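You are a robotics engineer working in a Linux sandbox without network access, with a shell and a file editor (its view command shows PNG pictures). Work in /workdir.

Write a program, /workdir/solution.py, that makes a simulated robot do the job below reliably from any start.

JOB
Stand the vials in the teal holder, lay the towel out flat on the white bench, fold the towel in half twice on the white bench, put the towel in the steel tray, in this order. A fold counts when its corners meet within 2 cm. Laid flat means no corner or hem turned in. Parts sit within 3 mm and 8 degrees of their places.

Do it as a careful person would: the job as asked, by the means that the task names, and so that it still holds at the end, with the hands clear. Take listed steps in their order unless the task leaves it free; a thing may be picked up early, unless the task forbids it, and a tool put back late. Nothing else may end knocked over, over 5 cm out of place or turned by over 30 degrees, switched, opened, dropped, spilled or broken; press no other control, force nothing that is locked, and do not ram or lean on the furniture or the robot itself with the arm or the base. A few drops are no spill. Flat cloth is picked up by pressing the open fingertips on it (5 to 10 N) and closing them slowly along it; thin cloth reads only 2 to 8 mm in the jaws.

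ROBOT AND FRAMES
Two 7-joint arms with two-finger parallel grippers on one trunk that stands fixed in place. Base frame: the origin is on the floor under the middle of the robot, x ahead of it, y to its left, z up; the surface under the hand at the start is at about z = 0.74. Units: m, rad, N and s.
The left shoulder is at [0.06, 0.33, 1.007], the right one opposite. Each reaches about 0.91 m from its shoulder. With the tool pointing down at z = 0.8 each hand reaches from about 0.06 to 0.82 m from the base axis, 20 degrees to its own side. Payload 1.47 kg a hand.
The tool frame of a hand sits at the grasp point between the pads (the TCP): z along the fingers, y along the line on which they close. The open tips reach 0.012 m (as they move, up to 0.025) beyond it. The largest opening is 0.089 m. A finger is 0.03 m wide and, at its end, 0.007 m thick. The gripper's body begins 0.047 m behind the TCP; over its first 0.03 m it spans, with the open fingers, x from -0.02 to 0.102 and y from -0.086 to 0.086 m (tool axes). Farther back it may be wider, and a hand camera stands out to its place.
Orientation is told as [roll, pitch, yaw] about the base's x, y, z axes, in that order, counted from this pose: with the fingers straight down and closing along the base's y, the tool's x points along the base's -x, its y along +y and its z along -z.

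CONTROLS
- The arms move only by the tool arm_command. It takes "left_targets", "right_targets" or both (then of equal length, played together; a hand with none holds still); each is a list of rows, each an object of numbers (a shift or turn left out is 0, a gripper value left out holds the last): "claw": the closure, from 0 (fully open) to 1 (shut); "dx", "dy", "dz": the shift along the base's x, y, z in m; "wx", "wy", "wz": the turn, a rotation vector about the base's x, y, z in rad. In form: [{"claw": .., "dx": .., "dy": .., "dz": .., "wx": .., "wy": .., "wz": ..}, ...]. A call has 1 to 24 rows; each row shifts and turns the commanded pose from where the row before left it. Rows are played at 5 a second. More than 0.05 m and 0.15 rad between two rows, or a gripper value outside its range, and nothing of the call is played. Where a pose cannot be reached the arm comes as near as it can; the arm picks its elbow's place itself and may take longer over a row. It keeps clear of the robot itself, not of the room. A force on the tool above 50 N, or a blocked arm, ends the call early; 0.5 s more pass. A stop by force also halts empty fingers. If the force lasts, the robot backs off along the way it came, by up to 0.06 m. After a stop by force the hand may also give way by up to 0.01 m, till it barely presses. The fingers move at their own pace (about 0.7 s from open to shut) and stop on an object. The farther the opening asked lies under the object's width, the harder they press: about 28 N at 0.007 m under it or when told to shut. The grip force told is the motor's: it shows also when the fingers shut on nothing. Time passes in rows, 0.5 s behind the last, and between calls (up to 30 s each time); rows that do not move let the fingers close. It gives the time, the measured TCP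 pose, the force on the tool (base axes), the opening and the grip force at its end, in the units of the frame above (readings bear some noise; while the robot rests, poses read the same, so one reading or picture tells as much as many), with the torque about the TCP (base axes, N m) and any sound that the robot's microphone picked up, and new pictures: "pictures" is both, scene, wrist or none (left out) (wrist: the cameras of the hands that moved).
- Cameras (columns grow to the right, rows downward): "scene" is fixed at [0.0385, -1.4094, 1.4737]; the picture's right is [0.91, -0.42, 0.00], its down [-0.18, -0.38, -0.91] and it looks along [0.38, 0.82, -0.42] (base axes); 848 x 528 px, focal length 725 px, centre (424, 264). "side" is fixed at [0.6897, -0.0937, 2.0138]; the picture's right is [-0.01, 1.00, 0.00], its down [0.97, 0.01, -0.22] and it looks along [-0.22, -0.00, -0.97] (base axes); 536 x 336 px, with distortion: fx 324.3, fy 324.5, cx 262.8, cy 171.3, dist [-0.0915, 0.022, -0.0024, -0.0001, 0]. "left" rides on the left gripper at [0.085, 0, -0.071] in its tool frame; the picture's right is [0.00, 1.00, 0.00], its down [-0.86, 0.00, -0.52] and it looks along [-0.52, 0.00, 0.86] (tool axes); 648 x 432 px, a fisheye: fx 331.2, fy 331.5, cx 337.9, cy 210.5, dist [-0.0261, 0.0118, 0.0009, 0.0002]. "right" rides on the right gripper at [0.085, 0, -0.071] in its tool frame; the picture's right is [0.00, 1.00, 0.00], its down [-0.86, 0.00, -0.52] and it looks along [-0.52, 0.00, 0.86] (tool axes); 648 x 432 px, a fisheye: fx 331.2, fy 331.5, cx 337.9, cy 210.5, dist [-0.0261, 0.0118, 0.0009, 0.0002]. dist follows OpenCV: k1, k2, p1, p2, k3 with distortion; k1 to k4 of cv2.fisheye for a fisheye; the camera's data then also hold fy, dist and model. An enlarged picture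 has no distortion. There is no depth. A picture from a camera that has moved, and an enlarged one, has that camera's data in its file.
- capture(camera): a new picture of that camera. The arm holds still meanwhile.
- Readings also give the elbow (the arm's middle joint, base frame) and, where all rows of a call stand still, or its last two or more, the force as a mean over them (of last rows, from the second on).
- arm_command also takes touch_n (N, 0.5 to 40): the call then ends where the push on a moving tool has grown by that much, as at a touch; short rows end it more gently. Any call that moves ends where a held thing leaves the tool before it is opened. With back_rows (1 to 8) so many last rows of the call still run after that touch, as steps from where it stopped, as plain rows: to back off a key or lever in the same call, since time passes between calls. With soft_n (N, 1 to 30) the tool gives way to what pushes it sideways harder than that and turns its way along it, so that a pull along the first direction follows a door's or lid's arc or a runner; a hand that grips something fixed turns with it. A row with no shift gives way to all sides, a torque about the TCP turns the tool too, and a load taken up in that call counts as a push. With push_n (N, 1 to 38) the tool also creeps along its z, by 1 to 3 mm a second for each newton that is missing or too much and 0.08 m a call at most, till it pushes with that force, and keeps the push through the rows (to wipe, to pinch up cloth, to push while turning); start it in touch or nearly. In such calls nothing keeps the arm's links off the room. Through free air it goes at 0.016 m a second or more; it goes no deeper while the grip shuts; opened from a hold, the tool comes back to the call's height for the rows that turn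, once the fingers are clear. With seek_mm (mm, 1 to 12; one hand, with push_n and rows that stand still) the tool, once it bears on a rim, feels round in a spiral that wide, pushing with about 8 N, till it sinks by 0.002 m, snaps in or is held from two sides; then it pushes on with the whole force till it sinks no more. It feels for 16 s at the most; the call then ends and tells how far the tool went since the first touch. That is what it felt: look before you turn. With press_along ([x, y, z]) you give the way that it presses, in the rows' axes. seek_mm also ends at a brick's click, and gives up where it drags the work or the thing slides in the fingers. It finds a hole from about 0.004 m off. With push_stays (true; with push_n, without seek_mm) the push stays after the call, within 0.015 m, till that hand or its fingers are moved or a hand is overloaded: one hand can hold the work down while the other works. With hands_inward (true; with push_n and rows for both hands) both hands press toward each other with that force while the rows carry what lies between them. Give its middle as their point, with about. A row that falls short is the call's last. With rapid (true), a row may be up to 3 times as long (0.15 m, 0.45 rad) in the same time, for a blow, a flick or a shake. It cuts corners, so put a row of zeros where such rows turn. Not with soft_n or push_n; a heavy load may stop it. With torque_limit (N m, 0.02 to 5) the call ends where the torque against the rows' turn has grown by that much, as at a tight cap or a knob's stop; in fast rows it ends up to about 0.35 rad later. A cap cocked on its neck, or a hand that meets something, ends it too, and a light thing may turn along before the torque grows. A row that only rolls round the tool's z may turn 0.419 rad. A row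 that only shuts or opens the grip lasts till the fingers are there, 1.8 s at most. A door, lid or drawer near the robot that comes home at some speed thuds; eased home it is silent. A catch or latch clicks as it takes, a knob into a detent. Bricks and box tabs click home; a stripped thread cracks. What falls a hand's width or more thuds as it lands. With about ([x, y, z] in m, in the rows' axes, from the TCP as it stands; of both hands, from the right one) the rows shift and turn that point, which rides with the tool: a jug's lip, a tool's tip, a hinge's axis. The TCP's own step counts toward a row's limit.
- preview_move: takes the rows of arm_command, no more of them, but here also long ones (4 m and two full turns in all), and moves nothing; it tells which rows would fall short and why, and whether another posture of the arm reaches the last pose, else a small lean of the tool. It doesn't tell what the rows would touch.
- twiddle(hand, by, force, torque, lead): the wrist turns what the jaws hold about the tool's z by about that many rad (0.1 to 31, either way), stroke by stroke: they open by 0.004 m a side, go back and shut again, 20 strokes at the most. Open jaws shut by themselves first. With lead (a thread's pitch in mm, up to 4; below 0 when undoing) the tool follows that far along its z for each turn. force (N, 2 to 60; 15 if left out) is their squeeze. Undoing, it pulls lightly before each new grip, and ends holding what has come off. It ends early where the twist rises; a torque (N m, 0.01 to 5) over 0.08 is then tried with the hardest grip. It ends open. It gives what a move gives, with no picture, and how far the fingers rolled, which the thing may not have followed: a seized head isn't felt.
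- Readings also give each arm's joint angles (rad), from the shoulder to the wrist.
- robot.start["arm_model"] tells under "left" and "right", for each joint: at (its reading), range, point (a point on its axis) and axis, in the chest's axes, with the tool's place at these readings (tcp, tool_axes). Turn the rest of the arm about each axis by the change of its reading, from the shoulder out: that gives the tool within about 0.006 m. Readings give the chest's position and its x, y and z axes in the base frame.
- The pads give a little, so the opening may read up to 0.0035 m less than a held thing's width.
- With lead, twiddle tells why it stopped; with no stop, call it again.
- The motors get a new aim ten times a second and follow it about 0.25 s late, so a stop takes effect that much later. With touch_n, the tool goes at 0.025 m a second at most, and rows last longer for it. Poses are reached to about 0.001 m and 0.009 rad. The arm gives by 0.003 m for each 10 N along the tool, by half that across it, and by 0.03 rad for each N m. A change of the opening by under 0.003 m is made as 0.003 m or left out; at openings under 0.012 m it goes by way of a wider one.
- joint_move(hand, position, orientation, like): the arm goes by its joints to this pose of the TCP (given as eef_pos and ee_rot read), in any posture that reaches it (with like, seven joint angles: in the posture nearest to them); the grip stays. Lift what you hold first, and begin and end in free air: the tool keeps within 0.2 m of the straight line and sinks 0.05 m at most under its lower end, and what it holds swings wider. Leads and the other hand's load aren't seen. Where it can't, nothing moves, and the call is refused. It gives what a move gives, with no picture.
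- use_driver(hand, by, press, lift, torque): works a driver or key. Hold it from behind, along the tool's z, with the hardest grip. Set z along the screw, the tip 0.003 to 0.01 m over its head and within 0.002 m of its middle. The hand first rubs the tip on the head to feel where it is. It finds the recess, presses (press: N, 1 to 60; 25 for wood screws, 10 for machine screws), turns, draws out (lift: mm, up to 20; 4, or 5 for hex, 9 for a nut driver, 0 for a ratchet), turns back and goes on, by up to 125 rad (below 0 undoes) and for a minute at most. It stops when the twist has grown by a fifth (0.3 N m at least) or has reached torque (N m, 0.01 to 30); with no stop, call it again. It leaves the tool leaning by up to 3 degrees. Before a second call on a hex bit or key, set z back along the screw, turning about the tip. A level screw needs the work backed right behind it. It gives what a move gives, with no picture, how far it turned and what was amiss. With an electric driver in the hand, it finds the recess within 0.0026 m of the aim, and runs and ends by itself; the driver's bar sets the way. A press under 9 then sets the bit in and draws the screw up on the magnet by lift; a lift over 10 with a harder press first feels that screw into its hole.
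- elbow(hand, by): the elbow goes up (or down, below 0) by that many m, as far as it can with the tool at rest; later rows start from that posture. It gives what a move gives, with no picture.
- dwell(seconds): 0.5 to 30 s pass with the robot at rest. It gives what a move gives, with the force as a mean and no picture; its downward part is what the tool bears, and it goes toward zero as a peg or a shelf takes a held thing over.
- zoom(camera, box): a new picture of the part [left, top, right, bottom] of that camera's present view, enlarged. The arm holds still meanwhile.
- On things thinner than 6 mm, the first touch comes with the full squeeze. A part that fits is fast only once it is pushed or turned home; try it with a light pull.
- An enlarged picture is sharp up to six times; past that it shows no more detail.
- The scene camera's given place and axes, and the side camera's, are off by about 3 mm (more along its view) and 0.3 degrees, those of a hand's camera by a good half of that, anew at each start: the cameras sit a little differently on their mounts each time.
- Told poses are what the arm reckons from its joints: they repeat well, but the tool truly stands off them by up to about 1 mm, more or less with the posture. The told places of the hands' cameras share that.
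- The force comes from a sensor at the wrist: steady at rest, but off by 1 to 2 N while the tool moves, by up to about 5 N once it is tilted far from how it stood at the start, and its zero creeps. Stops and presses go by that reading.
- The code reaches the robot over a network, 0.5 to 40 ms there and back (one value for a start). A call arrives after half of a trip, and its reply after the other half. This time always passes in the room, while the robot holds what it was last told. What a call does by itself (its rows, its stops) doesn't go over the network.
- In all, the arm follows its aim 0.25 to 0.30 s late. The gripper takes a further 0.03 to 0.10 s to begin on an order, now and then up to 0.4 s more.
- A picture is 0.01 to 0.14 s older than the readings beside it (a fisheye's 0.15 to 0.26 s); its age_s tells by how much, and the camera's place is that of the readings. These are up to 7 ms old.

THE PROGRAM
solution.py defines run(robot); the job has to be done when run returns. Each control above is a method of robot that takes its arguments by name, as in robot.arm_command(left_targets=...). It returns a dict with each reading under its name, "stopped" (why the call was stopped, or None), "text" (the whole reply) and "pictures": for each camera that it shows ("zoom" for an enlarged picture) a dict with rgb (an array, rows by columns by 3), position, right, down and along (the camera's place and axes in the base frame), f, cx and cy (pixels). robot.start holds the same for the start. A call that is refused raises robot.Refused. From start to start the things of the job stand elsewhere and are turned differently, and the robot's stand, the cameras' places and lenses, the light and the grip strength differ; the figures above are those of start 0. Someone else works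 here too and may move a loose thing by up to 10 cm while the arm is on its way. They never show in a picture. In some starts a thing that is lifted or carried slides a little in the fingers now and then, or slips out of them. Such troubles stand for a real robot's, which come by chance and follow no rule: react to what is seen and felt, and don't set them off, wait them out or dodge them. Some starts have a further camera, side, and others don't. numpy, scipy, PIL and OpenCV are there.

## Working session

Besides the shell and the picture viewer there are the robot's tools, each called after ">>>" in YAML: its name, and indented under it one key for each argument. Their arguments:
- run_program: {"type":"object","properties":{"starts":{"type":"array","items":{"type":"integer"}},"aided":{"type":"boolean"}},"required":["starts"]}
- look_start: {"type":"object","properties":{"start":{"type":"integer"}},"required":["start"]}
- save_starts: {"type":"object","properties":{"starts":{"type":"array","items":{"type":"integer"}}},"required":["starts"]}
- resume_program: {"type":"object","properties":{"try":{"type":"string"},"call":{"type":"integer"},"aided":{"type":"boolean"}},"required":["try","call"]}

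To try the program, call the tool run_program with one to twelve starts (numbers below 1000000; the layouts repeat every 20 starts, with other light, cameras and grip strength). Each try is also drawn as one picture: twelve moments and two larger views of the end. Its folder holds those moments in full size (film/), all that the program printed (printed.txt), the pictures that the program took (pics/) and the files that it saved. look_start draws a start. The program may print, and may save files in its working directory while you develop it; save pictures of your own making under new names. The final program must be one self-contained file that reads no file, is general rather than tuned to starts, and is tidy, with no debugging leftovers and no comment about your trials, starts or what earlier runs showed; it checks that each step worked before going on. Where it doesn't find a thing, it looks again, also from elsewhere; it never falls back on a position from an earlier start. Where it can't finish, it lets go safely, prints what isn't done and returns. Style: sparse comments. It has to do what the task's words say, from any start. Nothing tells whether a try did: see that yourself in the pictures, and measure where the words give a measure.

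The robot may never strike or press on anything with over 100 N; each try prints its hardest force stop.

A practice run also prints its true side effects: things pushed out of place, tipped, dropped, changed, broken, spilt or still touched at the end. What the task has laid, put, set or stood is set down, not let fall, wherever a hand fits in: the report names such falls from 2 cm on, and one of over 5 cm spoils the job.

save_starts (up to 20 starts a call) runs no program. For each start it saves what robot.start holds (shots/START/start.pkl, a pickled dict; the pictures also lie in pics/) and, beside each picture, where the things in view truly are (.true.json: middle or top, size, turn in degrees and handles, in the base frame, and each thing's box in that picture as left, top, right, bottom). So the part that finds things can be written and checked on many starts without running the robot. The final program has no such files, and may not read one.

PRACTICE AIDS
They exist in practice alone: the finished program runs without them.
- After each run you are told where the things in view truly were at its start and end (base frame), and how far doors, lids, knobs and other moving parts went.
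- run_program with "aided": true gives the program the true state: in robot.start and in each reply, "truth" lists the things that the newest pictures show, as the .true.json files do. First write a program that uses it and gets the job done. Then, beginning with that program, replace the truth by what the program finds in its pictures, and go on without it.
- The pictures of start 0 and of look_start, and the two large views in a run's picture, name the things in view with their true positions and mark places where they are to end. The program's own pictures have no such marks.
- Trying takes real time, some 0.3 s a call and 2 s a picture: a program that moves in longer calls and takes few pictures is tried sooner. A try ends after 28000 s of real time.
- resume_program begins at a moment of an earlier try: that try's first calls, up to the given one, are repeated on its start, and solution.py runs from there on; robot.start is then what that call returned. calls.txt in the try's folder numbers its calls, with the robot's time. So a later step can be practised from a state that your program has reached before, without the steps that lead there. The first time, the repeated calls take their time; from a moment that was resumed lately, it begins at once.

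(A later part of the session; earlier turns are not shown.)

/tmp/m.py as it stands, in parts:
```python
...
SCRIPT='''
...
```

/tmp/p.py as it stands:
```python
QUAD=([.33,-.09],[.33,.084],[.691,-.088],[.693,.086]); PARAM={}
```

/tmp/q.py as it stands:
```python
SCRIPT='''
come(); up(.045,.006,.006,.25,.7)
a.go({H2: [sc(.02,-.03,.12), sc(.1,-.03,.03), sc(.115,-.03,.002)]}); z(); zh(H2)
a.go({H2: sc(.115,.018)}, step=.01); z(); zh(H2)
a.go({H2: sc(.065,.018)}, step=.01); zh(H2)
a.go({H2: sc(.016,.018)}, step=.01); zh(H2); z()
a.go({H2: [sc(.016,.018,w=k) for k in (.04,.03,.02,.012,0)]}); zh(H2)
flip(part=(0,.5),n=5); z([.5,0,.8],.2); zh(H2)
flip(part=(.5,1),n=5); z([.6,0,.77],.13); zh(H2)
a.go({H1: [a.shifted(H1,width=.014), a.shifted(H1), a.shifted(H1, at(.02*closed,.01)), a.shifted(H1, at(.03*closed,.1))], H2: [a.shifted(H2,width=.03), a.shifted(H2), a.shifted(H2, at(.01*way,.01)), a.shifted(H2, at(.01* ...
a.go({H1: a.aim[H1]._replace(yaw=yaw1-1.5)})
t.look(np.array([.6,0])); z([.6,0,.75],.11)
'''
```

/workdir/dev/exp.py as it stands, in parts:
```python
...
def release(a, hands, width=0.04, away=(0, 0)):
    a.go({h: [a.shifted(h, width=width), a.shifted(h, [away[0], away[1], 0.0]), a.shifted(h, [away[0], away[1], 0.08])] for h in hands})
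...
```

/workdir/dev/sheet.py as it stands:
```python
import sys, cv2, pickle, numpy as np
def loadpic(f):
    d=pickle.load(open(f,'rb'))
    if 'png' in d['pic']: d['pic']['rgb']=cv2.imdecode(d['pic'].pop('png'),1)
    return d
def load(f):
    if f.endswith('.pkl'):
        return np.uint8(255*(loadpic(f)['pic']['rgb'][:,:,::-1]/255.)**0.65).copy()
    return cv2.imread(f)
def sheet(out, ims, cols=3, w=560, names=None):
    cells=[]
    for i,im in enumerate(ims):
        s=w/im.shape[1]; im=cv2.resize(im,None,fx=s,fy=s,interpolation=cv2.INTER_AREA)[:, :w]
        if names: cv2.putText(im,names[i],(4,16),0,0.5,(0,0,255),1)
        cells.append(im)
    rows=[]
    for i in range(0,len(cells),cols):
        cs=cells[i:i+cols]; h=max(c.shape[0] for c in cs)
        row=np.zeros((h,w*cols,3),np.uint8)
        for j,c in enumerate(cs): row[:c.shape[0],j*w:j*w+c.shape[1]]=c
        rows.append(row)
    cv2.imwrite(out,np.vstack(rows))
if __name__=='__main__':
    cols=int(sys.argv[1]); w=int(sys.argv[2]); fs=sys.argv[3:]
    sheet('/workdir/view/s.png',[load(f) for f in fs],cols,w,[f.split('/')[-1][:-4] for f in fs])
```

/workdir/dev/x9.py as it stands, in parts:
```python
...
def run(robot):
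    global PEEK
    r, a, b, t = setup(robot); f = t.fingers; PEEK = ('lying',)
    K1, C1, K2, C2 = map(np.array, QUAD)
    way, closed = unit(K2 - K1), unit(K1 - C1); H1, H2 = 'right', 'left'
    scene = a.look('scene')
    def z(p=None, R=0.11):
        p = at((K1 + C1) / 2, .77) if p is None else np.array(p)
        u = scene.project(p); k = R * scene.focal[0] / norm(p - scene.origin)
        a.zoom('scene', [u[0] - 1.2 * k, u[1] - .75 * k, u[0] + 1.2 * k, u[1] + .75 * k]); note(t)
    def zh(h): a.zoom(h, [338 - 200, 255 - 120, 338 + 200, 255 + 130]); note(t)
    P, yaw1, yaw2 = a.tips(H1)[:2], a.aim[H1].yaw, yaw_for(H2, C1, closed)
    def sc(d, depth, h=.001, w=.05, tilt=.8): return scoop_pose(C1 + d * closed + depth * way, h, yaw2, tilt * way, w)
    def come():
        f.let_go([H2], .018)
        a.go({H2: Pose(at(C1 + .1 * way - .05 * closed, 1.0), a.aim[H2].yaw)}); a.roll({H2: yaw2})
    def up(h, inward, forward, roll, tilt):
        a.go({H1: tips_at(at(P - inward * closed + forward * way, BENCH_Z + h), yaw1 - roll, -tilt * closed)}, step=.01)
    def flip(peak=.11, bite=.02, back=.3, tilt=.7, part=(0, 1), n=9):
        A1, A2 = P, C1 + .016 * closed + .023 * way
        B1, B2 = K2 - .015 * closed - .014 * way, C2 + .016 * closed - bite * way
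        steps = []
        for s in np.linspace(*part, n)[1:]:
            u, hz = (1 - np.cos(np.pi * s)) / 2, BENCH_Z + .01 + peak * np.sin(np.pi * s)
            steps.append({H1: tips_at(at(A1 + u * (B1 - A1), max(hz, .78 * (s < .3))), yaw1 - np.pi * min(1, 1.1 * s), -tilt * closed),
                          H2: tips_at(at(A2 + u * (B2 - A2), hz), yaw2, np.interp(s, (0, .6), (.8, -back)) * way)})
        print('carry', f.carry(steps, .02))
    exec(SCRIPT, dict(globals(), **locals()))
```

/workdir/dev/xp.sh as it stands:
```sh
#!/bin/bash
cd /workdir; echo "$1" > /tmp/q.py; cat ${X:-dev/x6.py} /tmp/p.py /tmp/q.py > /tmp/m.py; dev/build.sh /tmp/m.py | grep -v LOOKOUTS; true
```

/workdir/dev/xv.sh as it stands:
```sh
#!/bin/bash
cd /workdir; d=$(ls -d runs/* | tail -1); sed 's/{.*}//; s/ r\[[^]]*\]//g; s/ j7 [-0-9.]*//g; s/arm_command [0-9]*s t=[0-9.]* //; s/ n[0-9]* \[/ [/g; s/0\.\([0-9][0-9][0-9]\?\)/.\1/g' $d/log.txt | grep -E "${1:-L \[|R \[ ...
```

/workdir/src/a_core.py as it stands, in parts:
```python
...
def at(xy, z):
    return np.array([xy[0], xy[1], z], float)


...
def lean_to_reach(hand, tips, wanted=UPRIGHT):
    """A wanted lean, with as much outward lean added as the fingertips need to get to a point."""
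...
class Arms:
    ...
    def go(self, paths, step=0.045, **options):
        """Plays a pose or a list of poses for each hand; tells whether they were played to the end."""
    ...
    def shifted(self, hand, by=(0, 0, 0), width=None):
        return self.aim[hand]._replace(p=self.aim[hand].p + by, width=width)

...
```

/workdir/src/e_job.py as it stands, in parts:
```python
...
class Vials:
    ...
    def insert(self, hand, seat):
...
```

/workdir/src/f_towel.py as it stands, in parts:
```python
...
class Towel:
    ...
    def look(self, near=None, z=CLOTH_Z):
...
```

View /workdir/view/s.png

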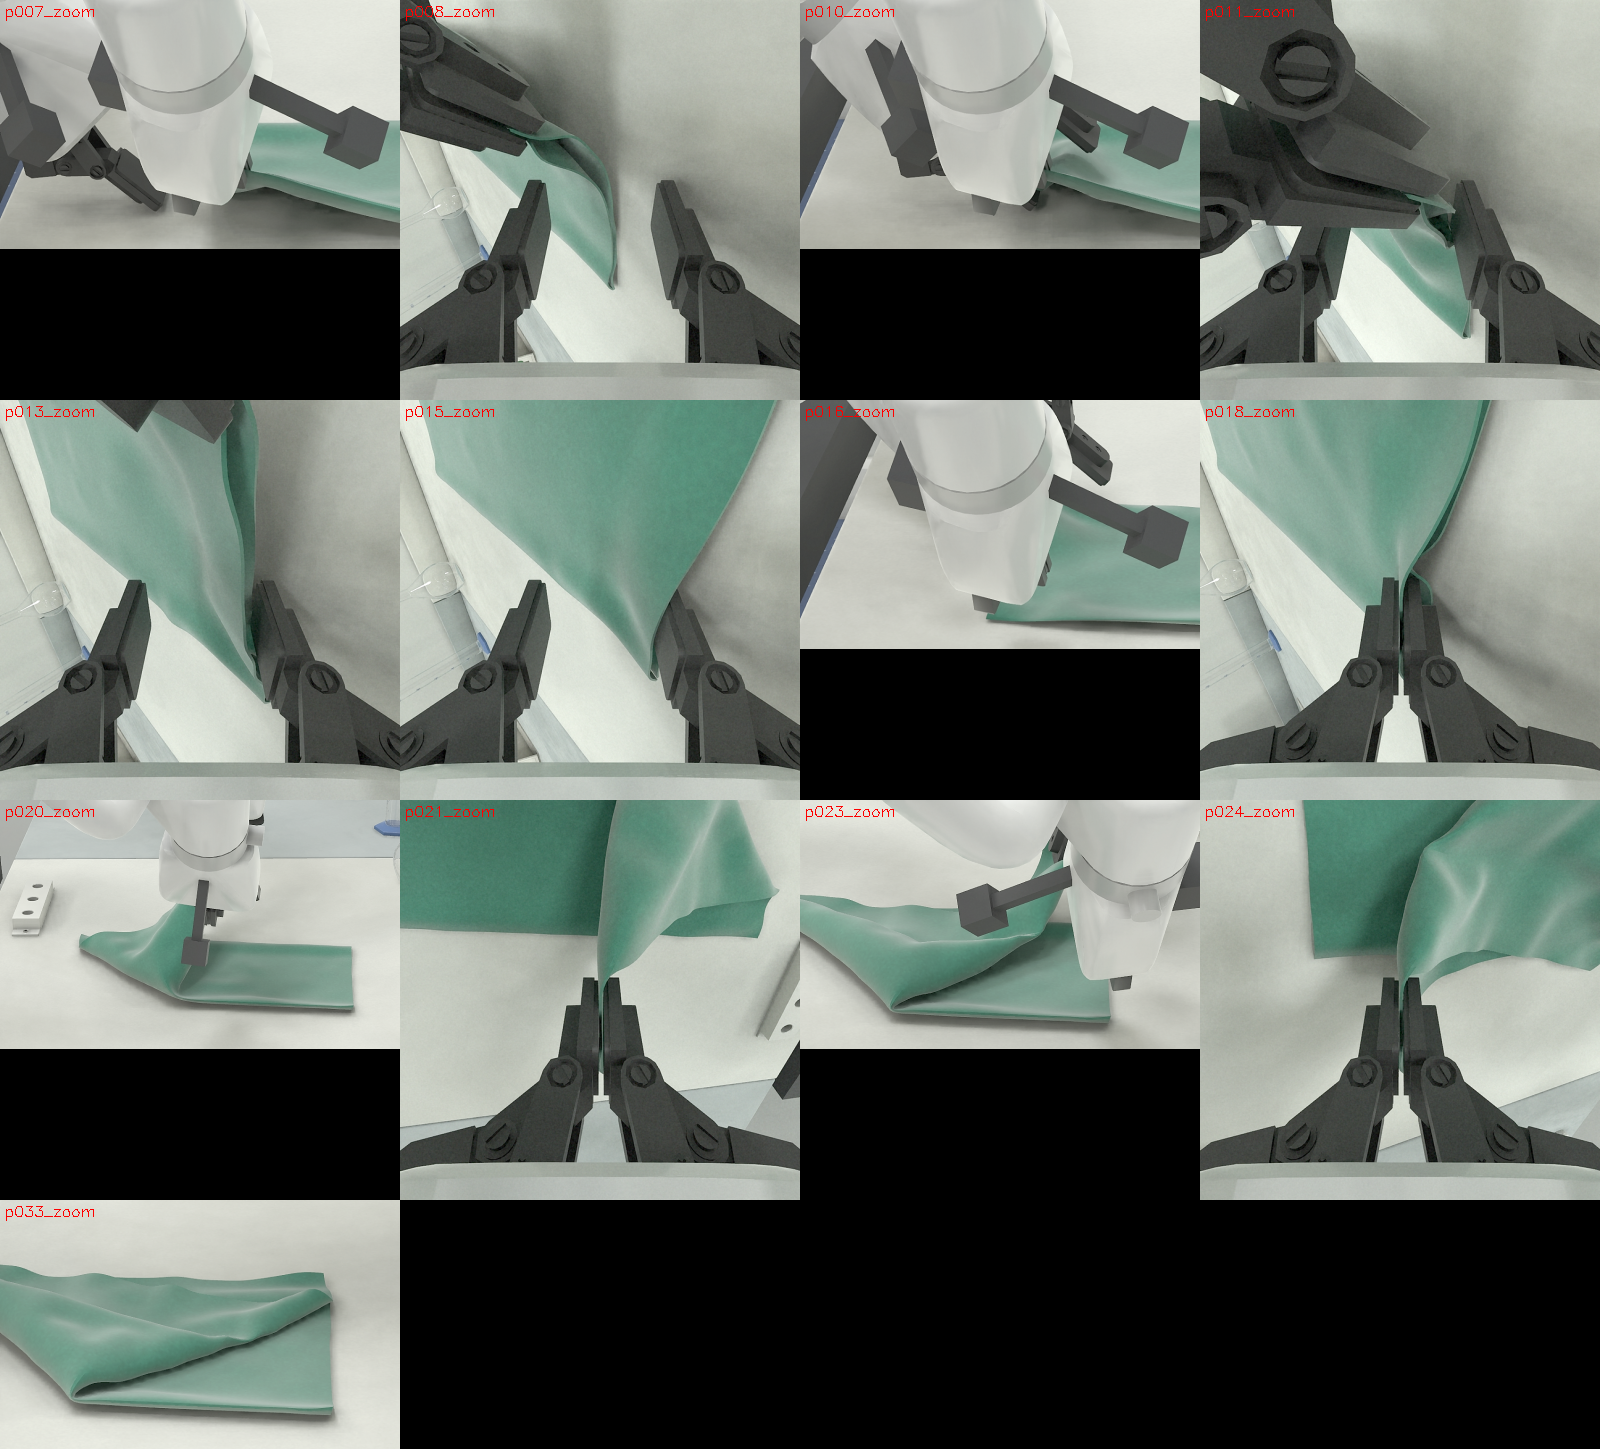

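```bash
cd /workdir && python3 - <<'E'
import re
s=open('dev/x9.py').read()
s=s.replace("yaw2, np.interp(s, (0, .6), (.8, -back)) * way)})","yaw2, lean_to_reach(H2, at(A2 + u * (B2 - A2), hz), np.interp(s, (0, .6), (.8, -back)) * way))})")
s=s.replace("    exec(SCRIPT","""    def release():
        a.go({H1: [a.shifted(H1,width=.014), a.shifted(H1), a.shifted(H1, at(.02*closed,.01)), a.shifted(H1, at(.03*closed,.1))], H2: [a.shifted(H2,width=.04), a.shifted(H2), a.shifted(H2, at(.0*way,.01)), a.shifted(H2, at(.0*way,.1))]}, step=.02)
        a.go({H1: a.aim[H1]._replace(yaw=yaw1-1.5)})
        t.look(np.array([.6,0])); z([.6,0,.75],.11)
    exec(SCRIPT""")
open('dev/x9.py','w').write(s)
E
X=dev/x9.py dev/xp.sh "SCRIPT='''
a.go({H1: a.shifted(H1, width=.013)}); come(); a.go({H1: a.shifted(H1, width=0.)}); up(.045,.002,.004,.25,.7)
a.go({H2: [sc(.02,-.03,.12,.08), sc(.1,-.06,.03,.08), sc(.168,-.06,.002,.08)]})
a.go({H2: sc(.168,.02,.002,.08)}, step=.01, touch_n=4); zh(H2); zh(H1)
a.go({H2: sc(.13,.02,.002,.08)}, step=.005); zh(H2)
a.go({H2: sc(.08,.02,.002,.08)}, step=.005); zh(H2)
a.go({H2: sc(.02,.02,.002,.08)}, step=.005); zh(H2)
a.go({H2: [sc(.02,.02,.002,w=k) for k in (.07,.06,.05,.04,.03,.02,.012,0)]}); zh(H2)
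flip(part=(0,.5),n=5); z([.5,0,.8],.2); zh(H2)
flip(part=(.5,1),n=5); z([.6,0,.77],.13); zh(H2)
release()
'''"
```

```text
(no output)
```

>>> resume_program:
  try: "045_start320"
  call: 104
  aided: true

```text
start 320: the program ran to its end; ended at 235 s after 33 calls; force stops 0; side effects: none; picture: runs/053_start320/film.png
truly, at the start (base frame, m): spore vial middle [0.261, 0.24, 0.774], turned -90.0 degrees; spore vial middle [0.261, 0.195, 0.774], turned -90.0 degrees; spore vial middle [0.261, 0.15, 0.774], turned -90.0 degrees; towel middle [0.473, 0.19, 0.761], its own corners [[0.473, 0.168, 0.741], [0.423, 0.067, 0.75], [0.546, 0.221, 0.741], [0.496, 0.336, 0.741]], 24% lying open; white bench top [0.543, -0.105, 0.74], turned -90.0 degrees; tray top [0.427, -0.415, 0.744], turned -90.0 degrees; steel tray middle [0.409, -0.415, 0.76], turned -90.0 degrees
truly, at the end (base frame, m): spore vial middle [0.283, -0.37, 0.774], turned -79.0 degrees; spore vial middle [0.284, -0.416, 0.774], turned -90.0 degrees; spore vial middle [0.284, -0.46, 0.774], turned -91.0 degrees; towel middle [0.565, 0.019, 0.746], its own corners [[0.69, 0.103, 0.746], [0.413, 0.146, 0.741], [0.69, 0.062, 0.741], [0.696, 0.065, 0.742]], 38% lying open; white bench top [0.543, -0.105, 0.74], turned -90.0 degrees; tray top [0.427, -0.415, 0.744], turned -90.0 degrees; measuring flask middle [0.809, 0.295, 0.845], turned -80.0 degrees
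```

```bash
cd /workdir && W=135 dev/xv.sh
```

```text
2 R [.3436,-.0897,.7685] F[-0.1,0.5,-0.4] w.0128 g0 
3 L [.6677,-.0825,.8794] F[0.3,0.3,0.3] w.0177 g0 
4 L [.43,.1352,.9997] F[0.5,0.4,0.1] w.0177 g0 
5 L [.4301,.1346,.9998] F[0.0,-0.2,0.2] w.0177 g0 
6 R [.3438,-.0895,.7686] F[0.0,0.6,-0.5] w.0023 g27 
7 R [.348,-.0929,.804] F[0.3,0.6,-0.7] w.0023 g28 
8 L [.2904,-.0846,.7859] F[-2.0,1.7,1.0] w.0800 g0 
9 L [.2959,-.0852,.7867] F[-1.7,0.0,0.8] w.0800 g0  !! stopped in row 2 (left hand): the force on the tool changed by as much as was as
  #   TRUE n10 open .50 top .796 [[.327, .072, .744], [.326, .068, .745], [.681, .082, .741], [.686, .085, .742]] d [4, 6, 354, 355, 35
  #   TRUE n11 open .50 top .796 [[.327, .072, .744], [.326, .068, .745], [.681, .082, .741], [.686, .085, .742]] d [4, 6, 354, 355, 35
12 L [.3671,-.0469,.7865] F[-6.2,-1.4,1.5] w.0795 g0 
  #   TRUE n13 open .49 top .796 [[.327, .068, .742], [.326, .064, .744], [.681, .082, .741], [.686, .085, .742]] d [5, 6, 354, 355, 35
14 L [.3722,.0046,.7868] F[-0.6,-2.0,1.9] w.0795 g0 
  #   TRUE n15 open .49 top .796 [[.331, .074, .742], [.33, .07, .745], [.681, .082, .741], [.686, .085, .742]] d [5, 6, 350, 351, 355,
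16 L [.3719,.066,.7864] F[-0.2,0.2,0.6] w.0800 g0  !! stopped in row 12 (right hand): the held thing left the tool; the commanded pose 
  #   TRUE n17 open .50 top .769 [[.336, .111, .748], [.34, .123, .747], [.685, .072, .741], [.69, .074, .742]] d [5, 13, 349, 351, 353
18 L [.3678,.0649,.7853] F[-0.4,0.2,0.7] w.0696 g0  !! stopped in row 1 (right hand): the held thing left the tool; the commanded pose 
  #   TRUE n19 open .50 top .767 [[.337, .113, .748], [.34, .123, .747], [.685, .072, .741], [.69, .074, .742]] d [5, 10, 349, 350, 353
20 L [.5155,.0695,.8842] F[0.6,-0.2,0.9] w.0017 g28 R [.5117,-.0923,.8777] F[0.3,0.5,-0.4] w.0000 g22 
  # carry False
  #   TRUE n21 open .43 top .875 [[.502, .106, .875], [.338, .119, .746], [.685, .072, .741], [.69, .074, .742]] d [5, 209, 229, 233, 3
  #   TRUE n22 open .43 top .875 [[.502, .106, .875], [.338, .119, .746], [.685, .072, .741], [.69, .074, .742]] d [5, 209, 229, 233, 3
23 L [.6769,.072,.7741] F[0.2,0.0,0.2] w.0017 g28 R [.6777,-.089,.7681] F[0.3,0.8,-0.6] w.0000 g23 
  # carry False
  #   TRUE n24 open .37 top .773 [[.678, .114, .759], [.409, .146, .741], [.686, .072, .741], [.691, .074, .742]] d [5, 45, 46, 271, 28
  #   TRUE n25 open .37 top .773 [[.678, .114, .759], [.409, .146, .741], [.686, .072, .741], [.691, .074, .742]] d [5, 45, 46, 271, 28
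26 L [.6772,.0725,.8732] F[0.2,0.3,0.2] w.0397 g0 R [.6773,-.1197,.868] F[0.3,0.6,-1.2] w.0139 g0 
27 R [.6779,-.1194,.8681] F[0.3,0.4,-0.7] w.0139 g0 
28 L [.5908,.1527,1.1398] F[0.2,0.0,0.2] w.0157 g0 R [.5924,-.1537,1.1392] F[0.1,0.5,-0.5] w.0168 g0 
29 L [.5909,.1539,1.1398] F[0.2,0.2,0.4] w.0157 g0 
30 L [.5908,.1537,1.1398] F[0.2,0.1,0.5] w.0157 g0 R [.5924,-.1537,1.1405] F[0.1,0.3,-0.6] w.0168 g0 
  # cloth share .368 whole 1 ragged .026 sides [.265 .215 .318 .16 ] missing [.048 .017 .007 .021] quad [[.418, -.027], [.663, -.127], 
  #   TRUE n32 open .38 top .773 [[.69, .103, .746], [.413, .146, .741], [.69, .062, .741], [.696, .065, .742]] d [7, 39, 41, 280, 289,
  #   TRUE n33 open .38 top .773 [[.69, .103, .746], [.413, .146, .741], [.69, .062, .741], [.696, .065, .742]] d [7, 39, 41, 280, 289,
```

View /workdir/view/s.png

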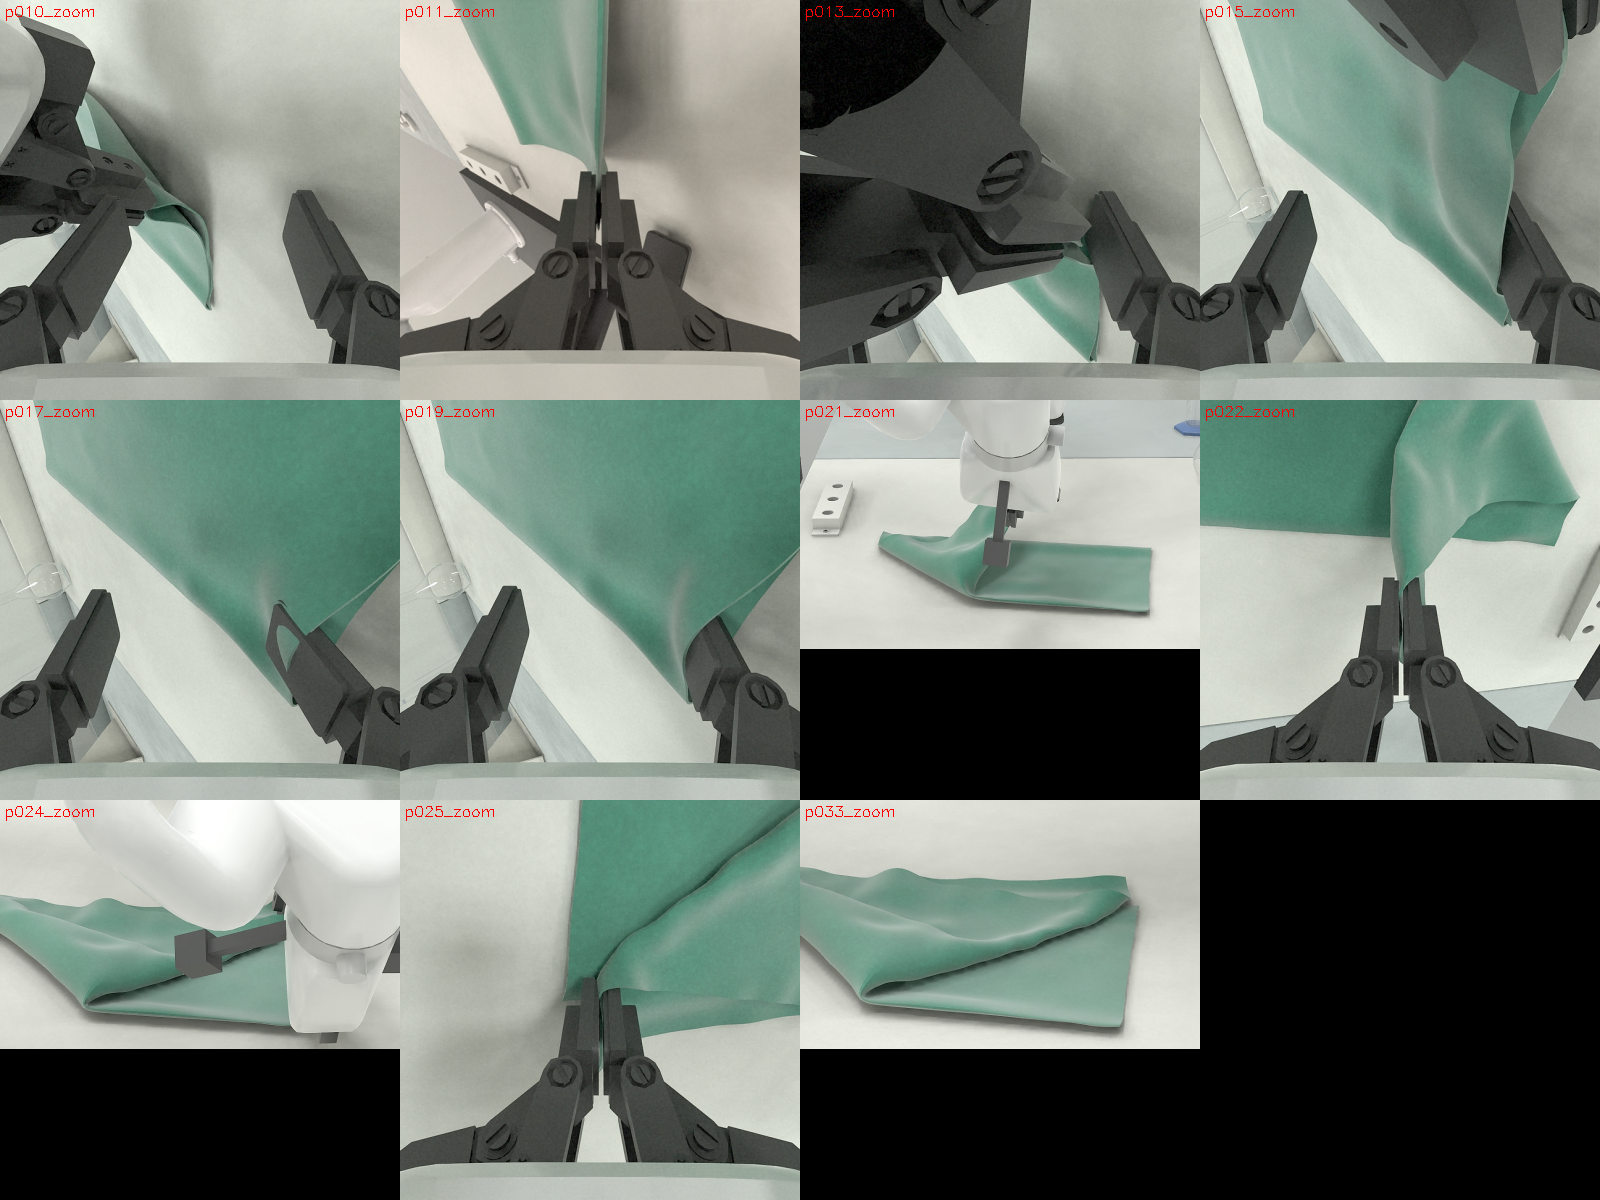

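```bash
cd /workdir && python3 - <<'E'
import sys; sys.path.insert(0,'dev')
from sheet import *
ims=[]
for f in ('runs/053_start320/p015_zoom.pkl','runs/053_start320/p017_zoom.pkl','runs/052_start320/p013_zoom.pkl'):
    im=load(f); h,w=im.shape[:2]; ims.append(im[int(.35*h):int(.85*h),int(.5*w):w])
sheet('view/s.png',ims,3,450)
E
```

```text
(no output)
```

View /workdir/view/s.png

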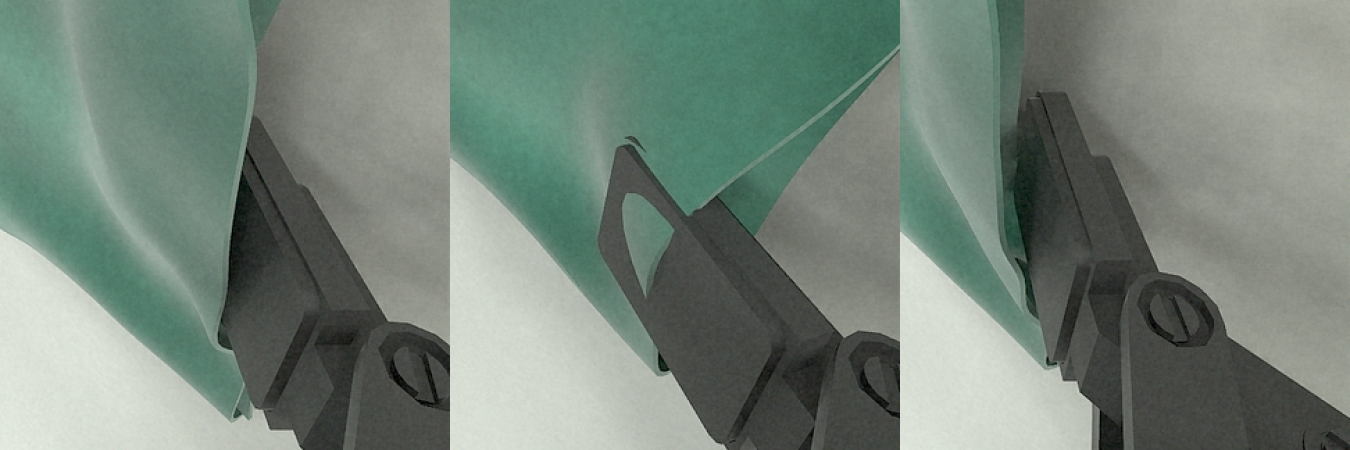

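```bash
cd /workdir
X=dev/x9.py dev/xp.sh "SCRIPT='''
a.go({H1: a.shifted(H1, width=.013)}); come(); a.go({H1: a.shifted(H1, width=0.)}); up(.045,.002,.004,.0,.7)
a.go({H1: tips_at(at(P + .003*way, BENCH_Z + .06), yaw1 + .3, -1.1 * turned(closed, .3))})
a.go({H2: [sc(.02,-.03,.12,.07), sc(.1,-.06,.06,.07), sc(.143,-.04,.06,.07)]}); zh(H2)
a.go({H2: sc(.143,.024,.001,.07)}, step=.01); zh(H2); zh(H1)
for d in (.13,.115,.1,.08,.05):
    a.go({H2: sc(d,.024,.001,.07)}, step=.004); zh(H2); zh(H1)
'''"
```

```text
unused flip
```

>>> resume_program:
  try: "045_start320"
  call: 104
  aided: true

```text
start 320: the program ran to its end; ended at 214 s after 28 calls; force stops 0; side effects: ac towel is still touched; picture: runs/054_start320/film.png
truly, at the start (base frame, m): spore vial middle [0.261, 0.24, 0.774], turned -90.0 degrees; spore vial middle [0.261, 0.195, 0.774], turned -90.0 degrees; spore vial middle [0.261, 0.15, 0.774], turned -90.0 degrees; towel middle [0.473, 0.19, 0.761], its own corners [[0.473, 0.168, 0.741], [0.423, 0.067, 0.75], [0.546, 0.221, 0.741], [0.496, 0.336, 0.741]], 24% lying open; white bench top [0.543, -0.105, 0.74], turned -90.0 degrees; tray top [0.427, -0.415, 0.744], turned -90.0 degrees; steel tray middle [0.409, -0.415, 0.76], turned -90.0 degrees
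truly, at the end (base frame, m): spore vial middle [0.283, -0.37, 0.774], turned -79.0 degrees; spore vial middle [0.284, -0.416, 0.774], turned -90.0 degrees; spore vial middle [0.284, -0.46, 0.774], turned -91.0 degrees; towel middle [0.499, -0.008, 0.749], its own corners [[0.322, 0.071, 0.762], [0.34, 0.06, 0.743], [0.67, 0.079, 0.741], [0.675, 0.082, 0.742]], 48% lying open; white bench top [0.543, -0.105, 0.74], turned -90.0 degrees; tray top [0.427, -0.415, 0.744], turned -90.0 degrees; steel tray middle [0.409, -0.415, 0.76], turned -90.0 degrees
```

```bash
cd /workdir && W=95 dev/xv.sh | awk '!/TRUE/ || (++n % 2)'
```

```text
2 R [.3436,-.0897,.7685] F[-0.1,0.5,-0.4] w.0128 g0 
3 L [.6677,-.0825,.8794] F[0.3,0.3,0.3] w.0177 g0 
4 L [.43,.1352,.9997] F[0.5,0.4,0.1] w.0177 g0 
5 L [.4301,.1346,.9998] F[0.0,-0.2,0.2] w.0177 g0 
6 R [.3438,-.0895,.7686] F[0.0,0.6,-0.5] w.0023 g27 
7 R [.348,-.0936,.803] F[0.2,0.6,-1.0] w.0023 g28 
8 R [.3532,-.1006,.8106] F[0.7,0.8,-0.7] w.0023 g28 
9 L [.3059,-.0597,.8428] F[-0.2,0.1,0.5] w.0696 g0 
  #   TRUE n10 open .49 top .805 [[.317, .066, .744], [.315, .062, .745], [.67, .08, .741], [.6
11 L [.3701,-.059,.7833] F[-0.4,0.0,0.5] w.0696 g0 
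  #   TRUE n13 open .48 top .805 [[.317, .061, .741], [.318, .041, .742], [.67, .08, .741], [.6
14 L [.3699,-.0464,.7834] F[-0.3,0.0,0.3] w.0696 g0 
  #   TRUE n16 open .48 top .805 [[.317, .063, .741], [.318, .044, .745], [.67, .08, .741], [.6
17 L [.3697,-.0313,.7834] F[-0.1,0.2,0.5] w.0696 g0 
  #   TRUE n19 open .48 top .805 [[.317, .063, .741], [.319, .042, .745], [.67, .08, .741], [.6
20 L [.3699,-.016,.7834] F[-0.5,0.1,0.5] w.0696 g0 
  #   TRUE n22 open .48 top .805 [[.318, .065, .742], [.318, .045, .741], [.67, .079, .741], [.
23 L [.3697,.0043,.7836] F[-0.2,0.1,0.6] w.0696 g0 
  #   TRUE n25 open .48 top .805 [[.318, .063, .742], [.32, .045, .741], [.67, .079, .741], [.6
26 L [.37,.0337,.7832] F[-0.2,0.0,0.4] w.0696 g0 
  #   TRUE n28 open .48 top .805 [[.322, .071, .762], [.34, .06, .743], [.67, .079, .741], [.67
```

View /workdir/view/s.png

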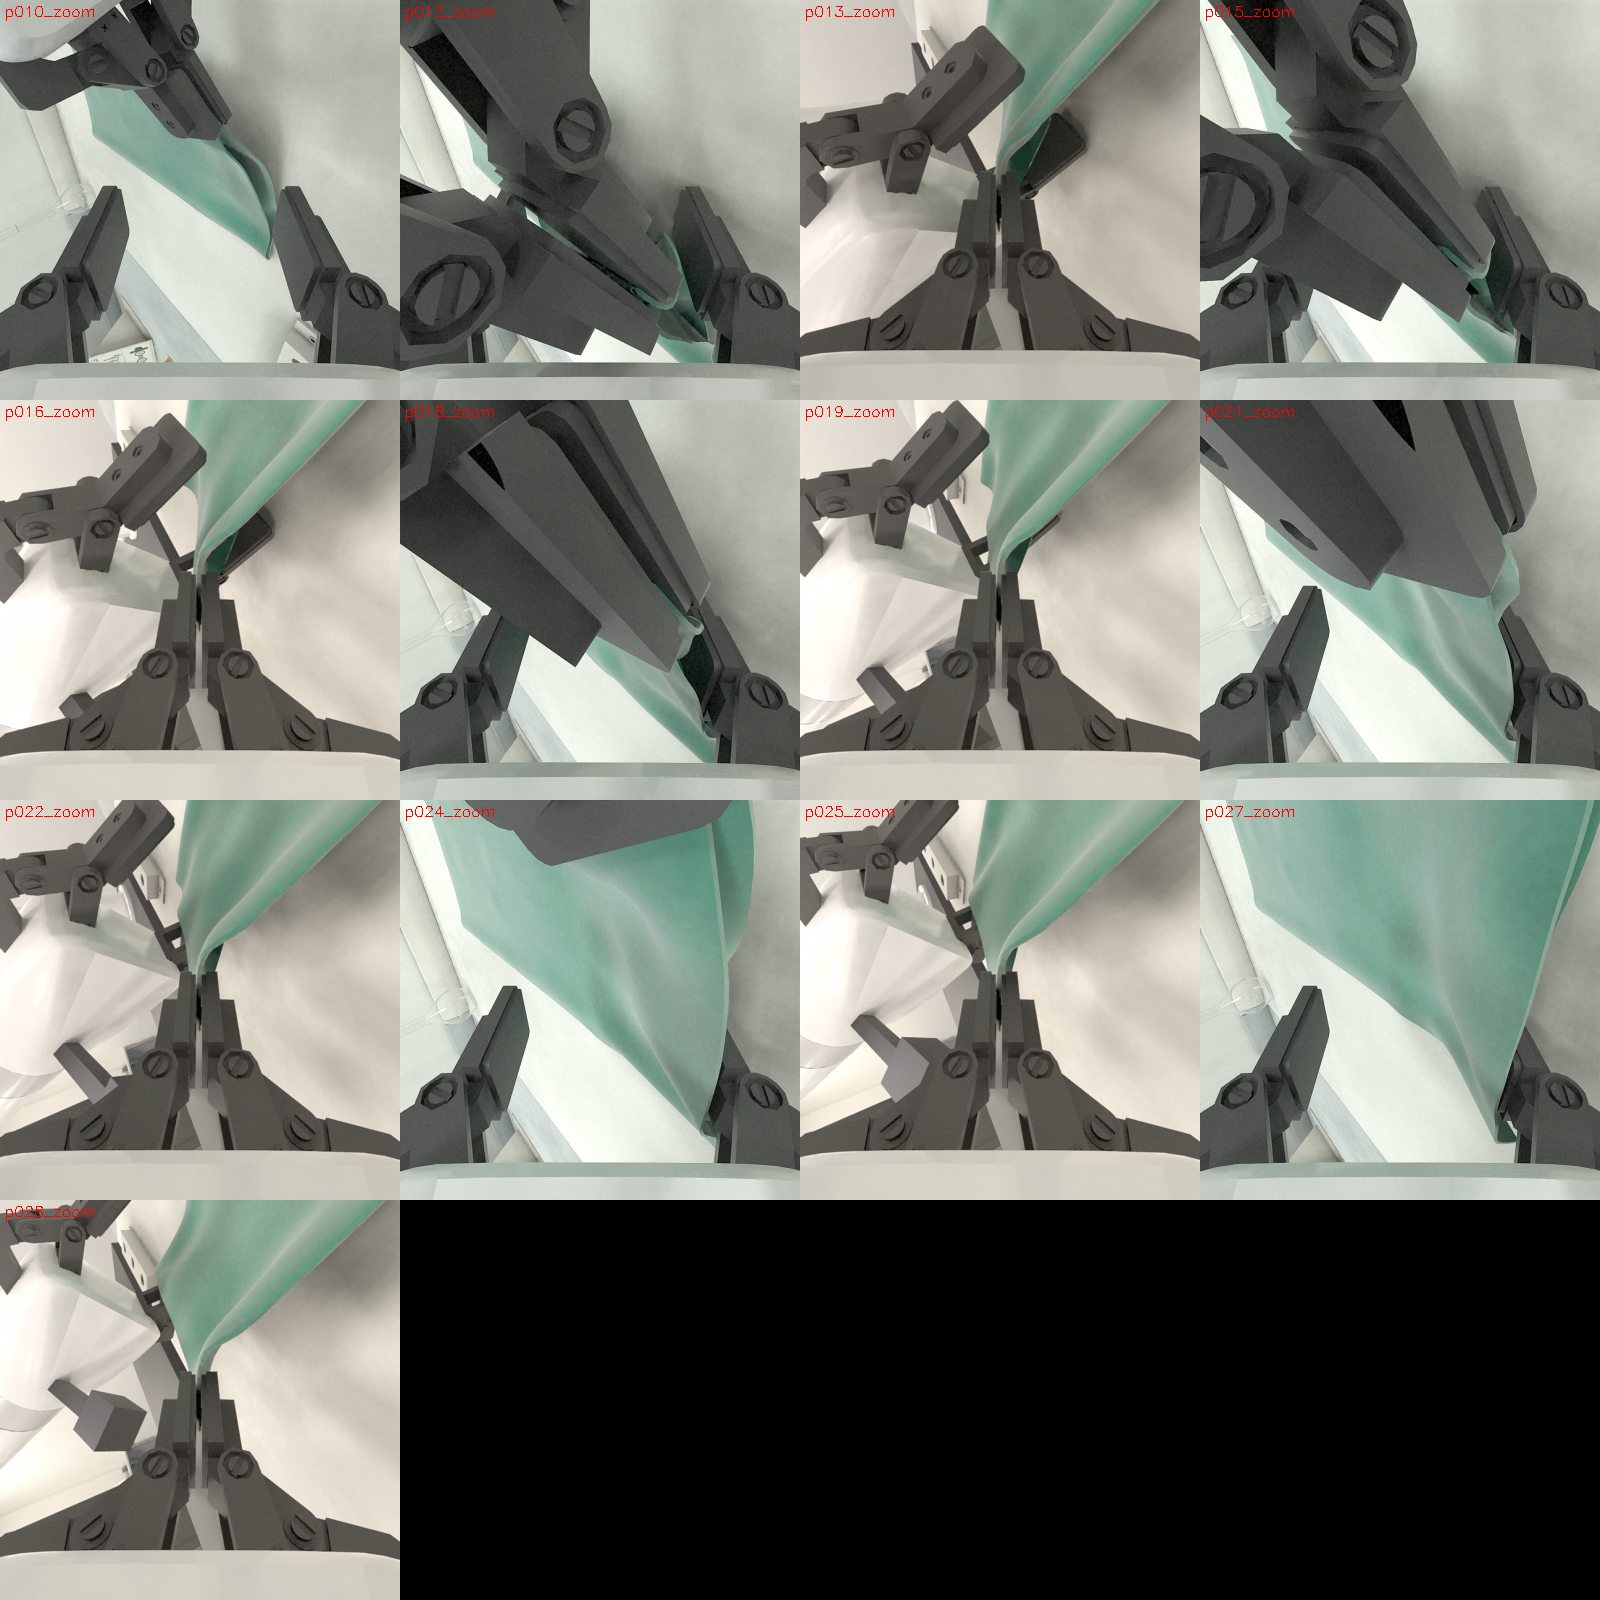

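```bash
cd /workdir
X=dev/x9.py dev/xp.sh "SCRIPT='''
a.go({H1: a.shifted(H1, width=.013)}); come(); a.go({H1: a.shifted(H1, width=0.)})
def h1(fw, h, tilt, sw): return tips_at(at(P + fw*way, BENCH_Z + h), yaw1 + sw, -tilt * turned(closed, sw))
a.go({H1: [h1(.005,.03,.7,0), h1(.014,.055,1.1,.25)]}, step=.01)
a.go({H2: [sc(.02,-.03,.12,.08), sc(.1,-.06,.06,.08), sc(.143,-.05,.03,.08), sc(.143,-.01,.002,.08)]}); zh(H1)
a.go({H2: sc(.143,.03,.001,.08)}, step=.01); zh(H1)
a.go({H2: sc(.11,.028,.001,.08)}, step=.005); zh(H1)
a.go({H2: sc(.07,.024,.001,.08), H1: h1(.005,.03,.7,0)}, step=.005); zh(H2)
a.go({H2: sc(.04,.021,.001,.08)}, step=.005); zh(H2)
a.go({H2: sc(.018,.02,.001,.08)}, step=.005); zh(H2); zh(H1)
a.go({H2: [sc(.018,.02,.001,w=k) for k in (.07,.06,.05,.04,.03,.02,.012,0)]}); zh(H2)
flip(part=(0,.5),n=5); z([.5,0,.8],.2); zh(H2)
flip(part=(.5,1),n=5); z([.6,0,.77],.13); zh(H2)
release()
'''"
```

```text
(no output)
```

>>> resume_program:
  try: "045_start320"
  call: 104
  aided: true

```text
start 320: the program ran to its end; ended at 235 s after 36 calls; force stops 0; side effects: none; picture: runs/055_start320/film.png
truly, at the start (base frame, m): spore vial middle [0.261, 0.24, 0.774], turned -90.0 degrees; spore vial middle [0.261, 0.195, 0.774], turned -90.0 degrees; spore vial middle [0.261, 0.15, 0.774], turned -90.0 degrees; towel middle [0.473, 0.19, 0.761], its own corners [[0.473, 0.168, 0.741], [0.423, 0.067, 0.75], [0.546, 0.221, 0.741], [0.496, 0.336, 0.741]], 24% lying open; white bench top [0.543, -0.105, 0.74], turned -90.0 degrees; tray top [0.427, -0.415, 0.744], turned -90.0 degrees; steel tray middle [0.409, -0.415, 0.76], turned -90.0 degrees
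truly, at the end (base frame, m): spore vial middle [0.283, -0.37, 0.774], turned -79.0 degrees; spore vial middle [0.284, -0.416, 0.774], turned -90.0 degrees; spore vial middle [0.284, -0.46, 0.774], turned -91.0 degrees; towel middle [0.611, -0.006, 0.744], its own corners [[0.711, 0.076, 0.742], [0.704, 0.079, 0.746], [0.682, 0.079, 0.741], [0.687, 0.083, 0.742]], 27% lying open; white bench top [0.543, -0.105, 0.74], turned -90.0 degrees; tray top [0.427, -0.415, 0.744], turned -90.0 degrees; measuring flask middle [0.809, 0.295, 0.845], turned -80.0 degrees
```

```bash
cd /workdir && sed -i 's/sheet.py 4 400/sheet.py 5 310/' dev/xv.sh; W=135 dev/xv.sh "TRUE|!!|rror|# c|g2[0-9] $"
```

```text
6 R [.3438,-.0895,.7686] F[0.0,0.6,-0.5] w.0023 g27 
7 R [.363,-.1005,.8062] F[0.4,0.8,-0.5] w.0023 g28 
  #   TRUE n9 open .49 top .801 [[.327, .069, .743], [.326, .066, .745], [.681, .083, .741], [.686, .087, .742]] d [4, 6, 354, 355, 359
  #   TRUE n11 open .49 top .801 [[.327, .069, .743], [.326, .066, .745], [.681, .083, .741], [.686, .087, .742]] d [4, 6, 354, 355, 35
  #   TRUE n13 open .49 top .801 [[.327, .069, .744], [.326, .066, .745], [.681, .083, .741], [.686, .087, .742]] d [3, 6, 354, 355, 35
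14 L [.3761,.0138,.7854] F[-0.4,-0.1,0.6] w.0795 g0 R [.3488,-.0952,.7887] F[0.2,0.9,-0.3] w.0023 g28 
  #   TRUE n15 open .50 top .779 [[.333, .079, .746], [.332, .076, .747], [.682, .083, .741], [.686, .086, .742]] d [3, 5, 349, 350, 35
  #   TRUE n17 open .50 top .779 [[.339, .08, .763], [.34, .082, .76], [.682, .083, .741], [.686, .086, .742]] d [4, 5, 343, 344, 346, 
  #   TRUE n19 open .50 top .779 [[.34, .077, .768], [.341, .079, .765], [.682, .083, .741], [.686, .086, .742]] d [4, 5, 342, 343, 346
  #   TRUE n20 open .50 top .779 [[.34, .077, .768], [.341, .079, .765], [.682, .083, .741], [.686, .086, .742]] d [4, 5, 342, 343, 346
21 L [.3376,.0653,.7629] F[0.1,0.2,0.5] w.0023 g28 
  #   TRUE n22 open .50 top .779 [[.336, .074, .765], [.337, .076, .763], [.682, .083, .741], [.686, .086, .742]] d [3, 5, 346, 347, 35
23 L [.516,.0684,.8845] F[0.2,-2.4,-0.1] w.0023 g28 R [.511,-.0916,.8787] F[0.2,2.9,-0.4] w.0023 g28 
  # carry True
  #   TRUE n24 open .31 top .886 [[.517, .078, .886], [.516, .08, .886], [.682, .083, .741], [.685, .086, .742]] d [2, 4, 220, 220, 221
  #   TRUE n25 open .30 top .886 [[.517, .078, .886], [.516, .08, .885], [.682, .083, .741], [.685, .086, .742]] d [2, 4, 220, 220, 221
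26 L [.6779,.0708,.7746] F[0.3,0.0,1.7] w.0029 g27 R [.6765,-.0888,.7697] F[-0.3,0.5,1.4] w.0023 g28 
  # carry True
  #   TRUE n27 open .25 top .776 [[.679, .08, .776], [.678, .082, .775], [.676, .083, .741], [.682, .086, .743]] d [2, 7, 32, 34, 34, 3
  #   TRUE n28 open .25 top .776 [[.679, .08, .776], [.678, .082, .775], [.676, .083, .741], [.681, .086, .743]] d [2, 6, 32, 34, 34, 3
  # cloth share .258 whole 1 ragged .002 sides [.196 .183 .172 .181] missing [.01  .005 .004 .004] quad [[.715, .083], [.519, .082], [.
  #   TRUE n35 open .27 top .759 [[.711, .076, .742], [.704, .079, .746], [.682, .079, .741], [.687, .083, .742]] d [6, 9, 18, 23, 25, 
  #   TRUE n36 open .27 top .759 [[.711, .076, .742], [.704, .079, .746], [.682, .079, .741], [.687, .083, .742]] d [6, 9, 18, 23, 25, 
```

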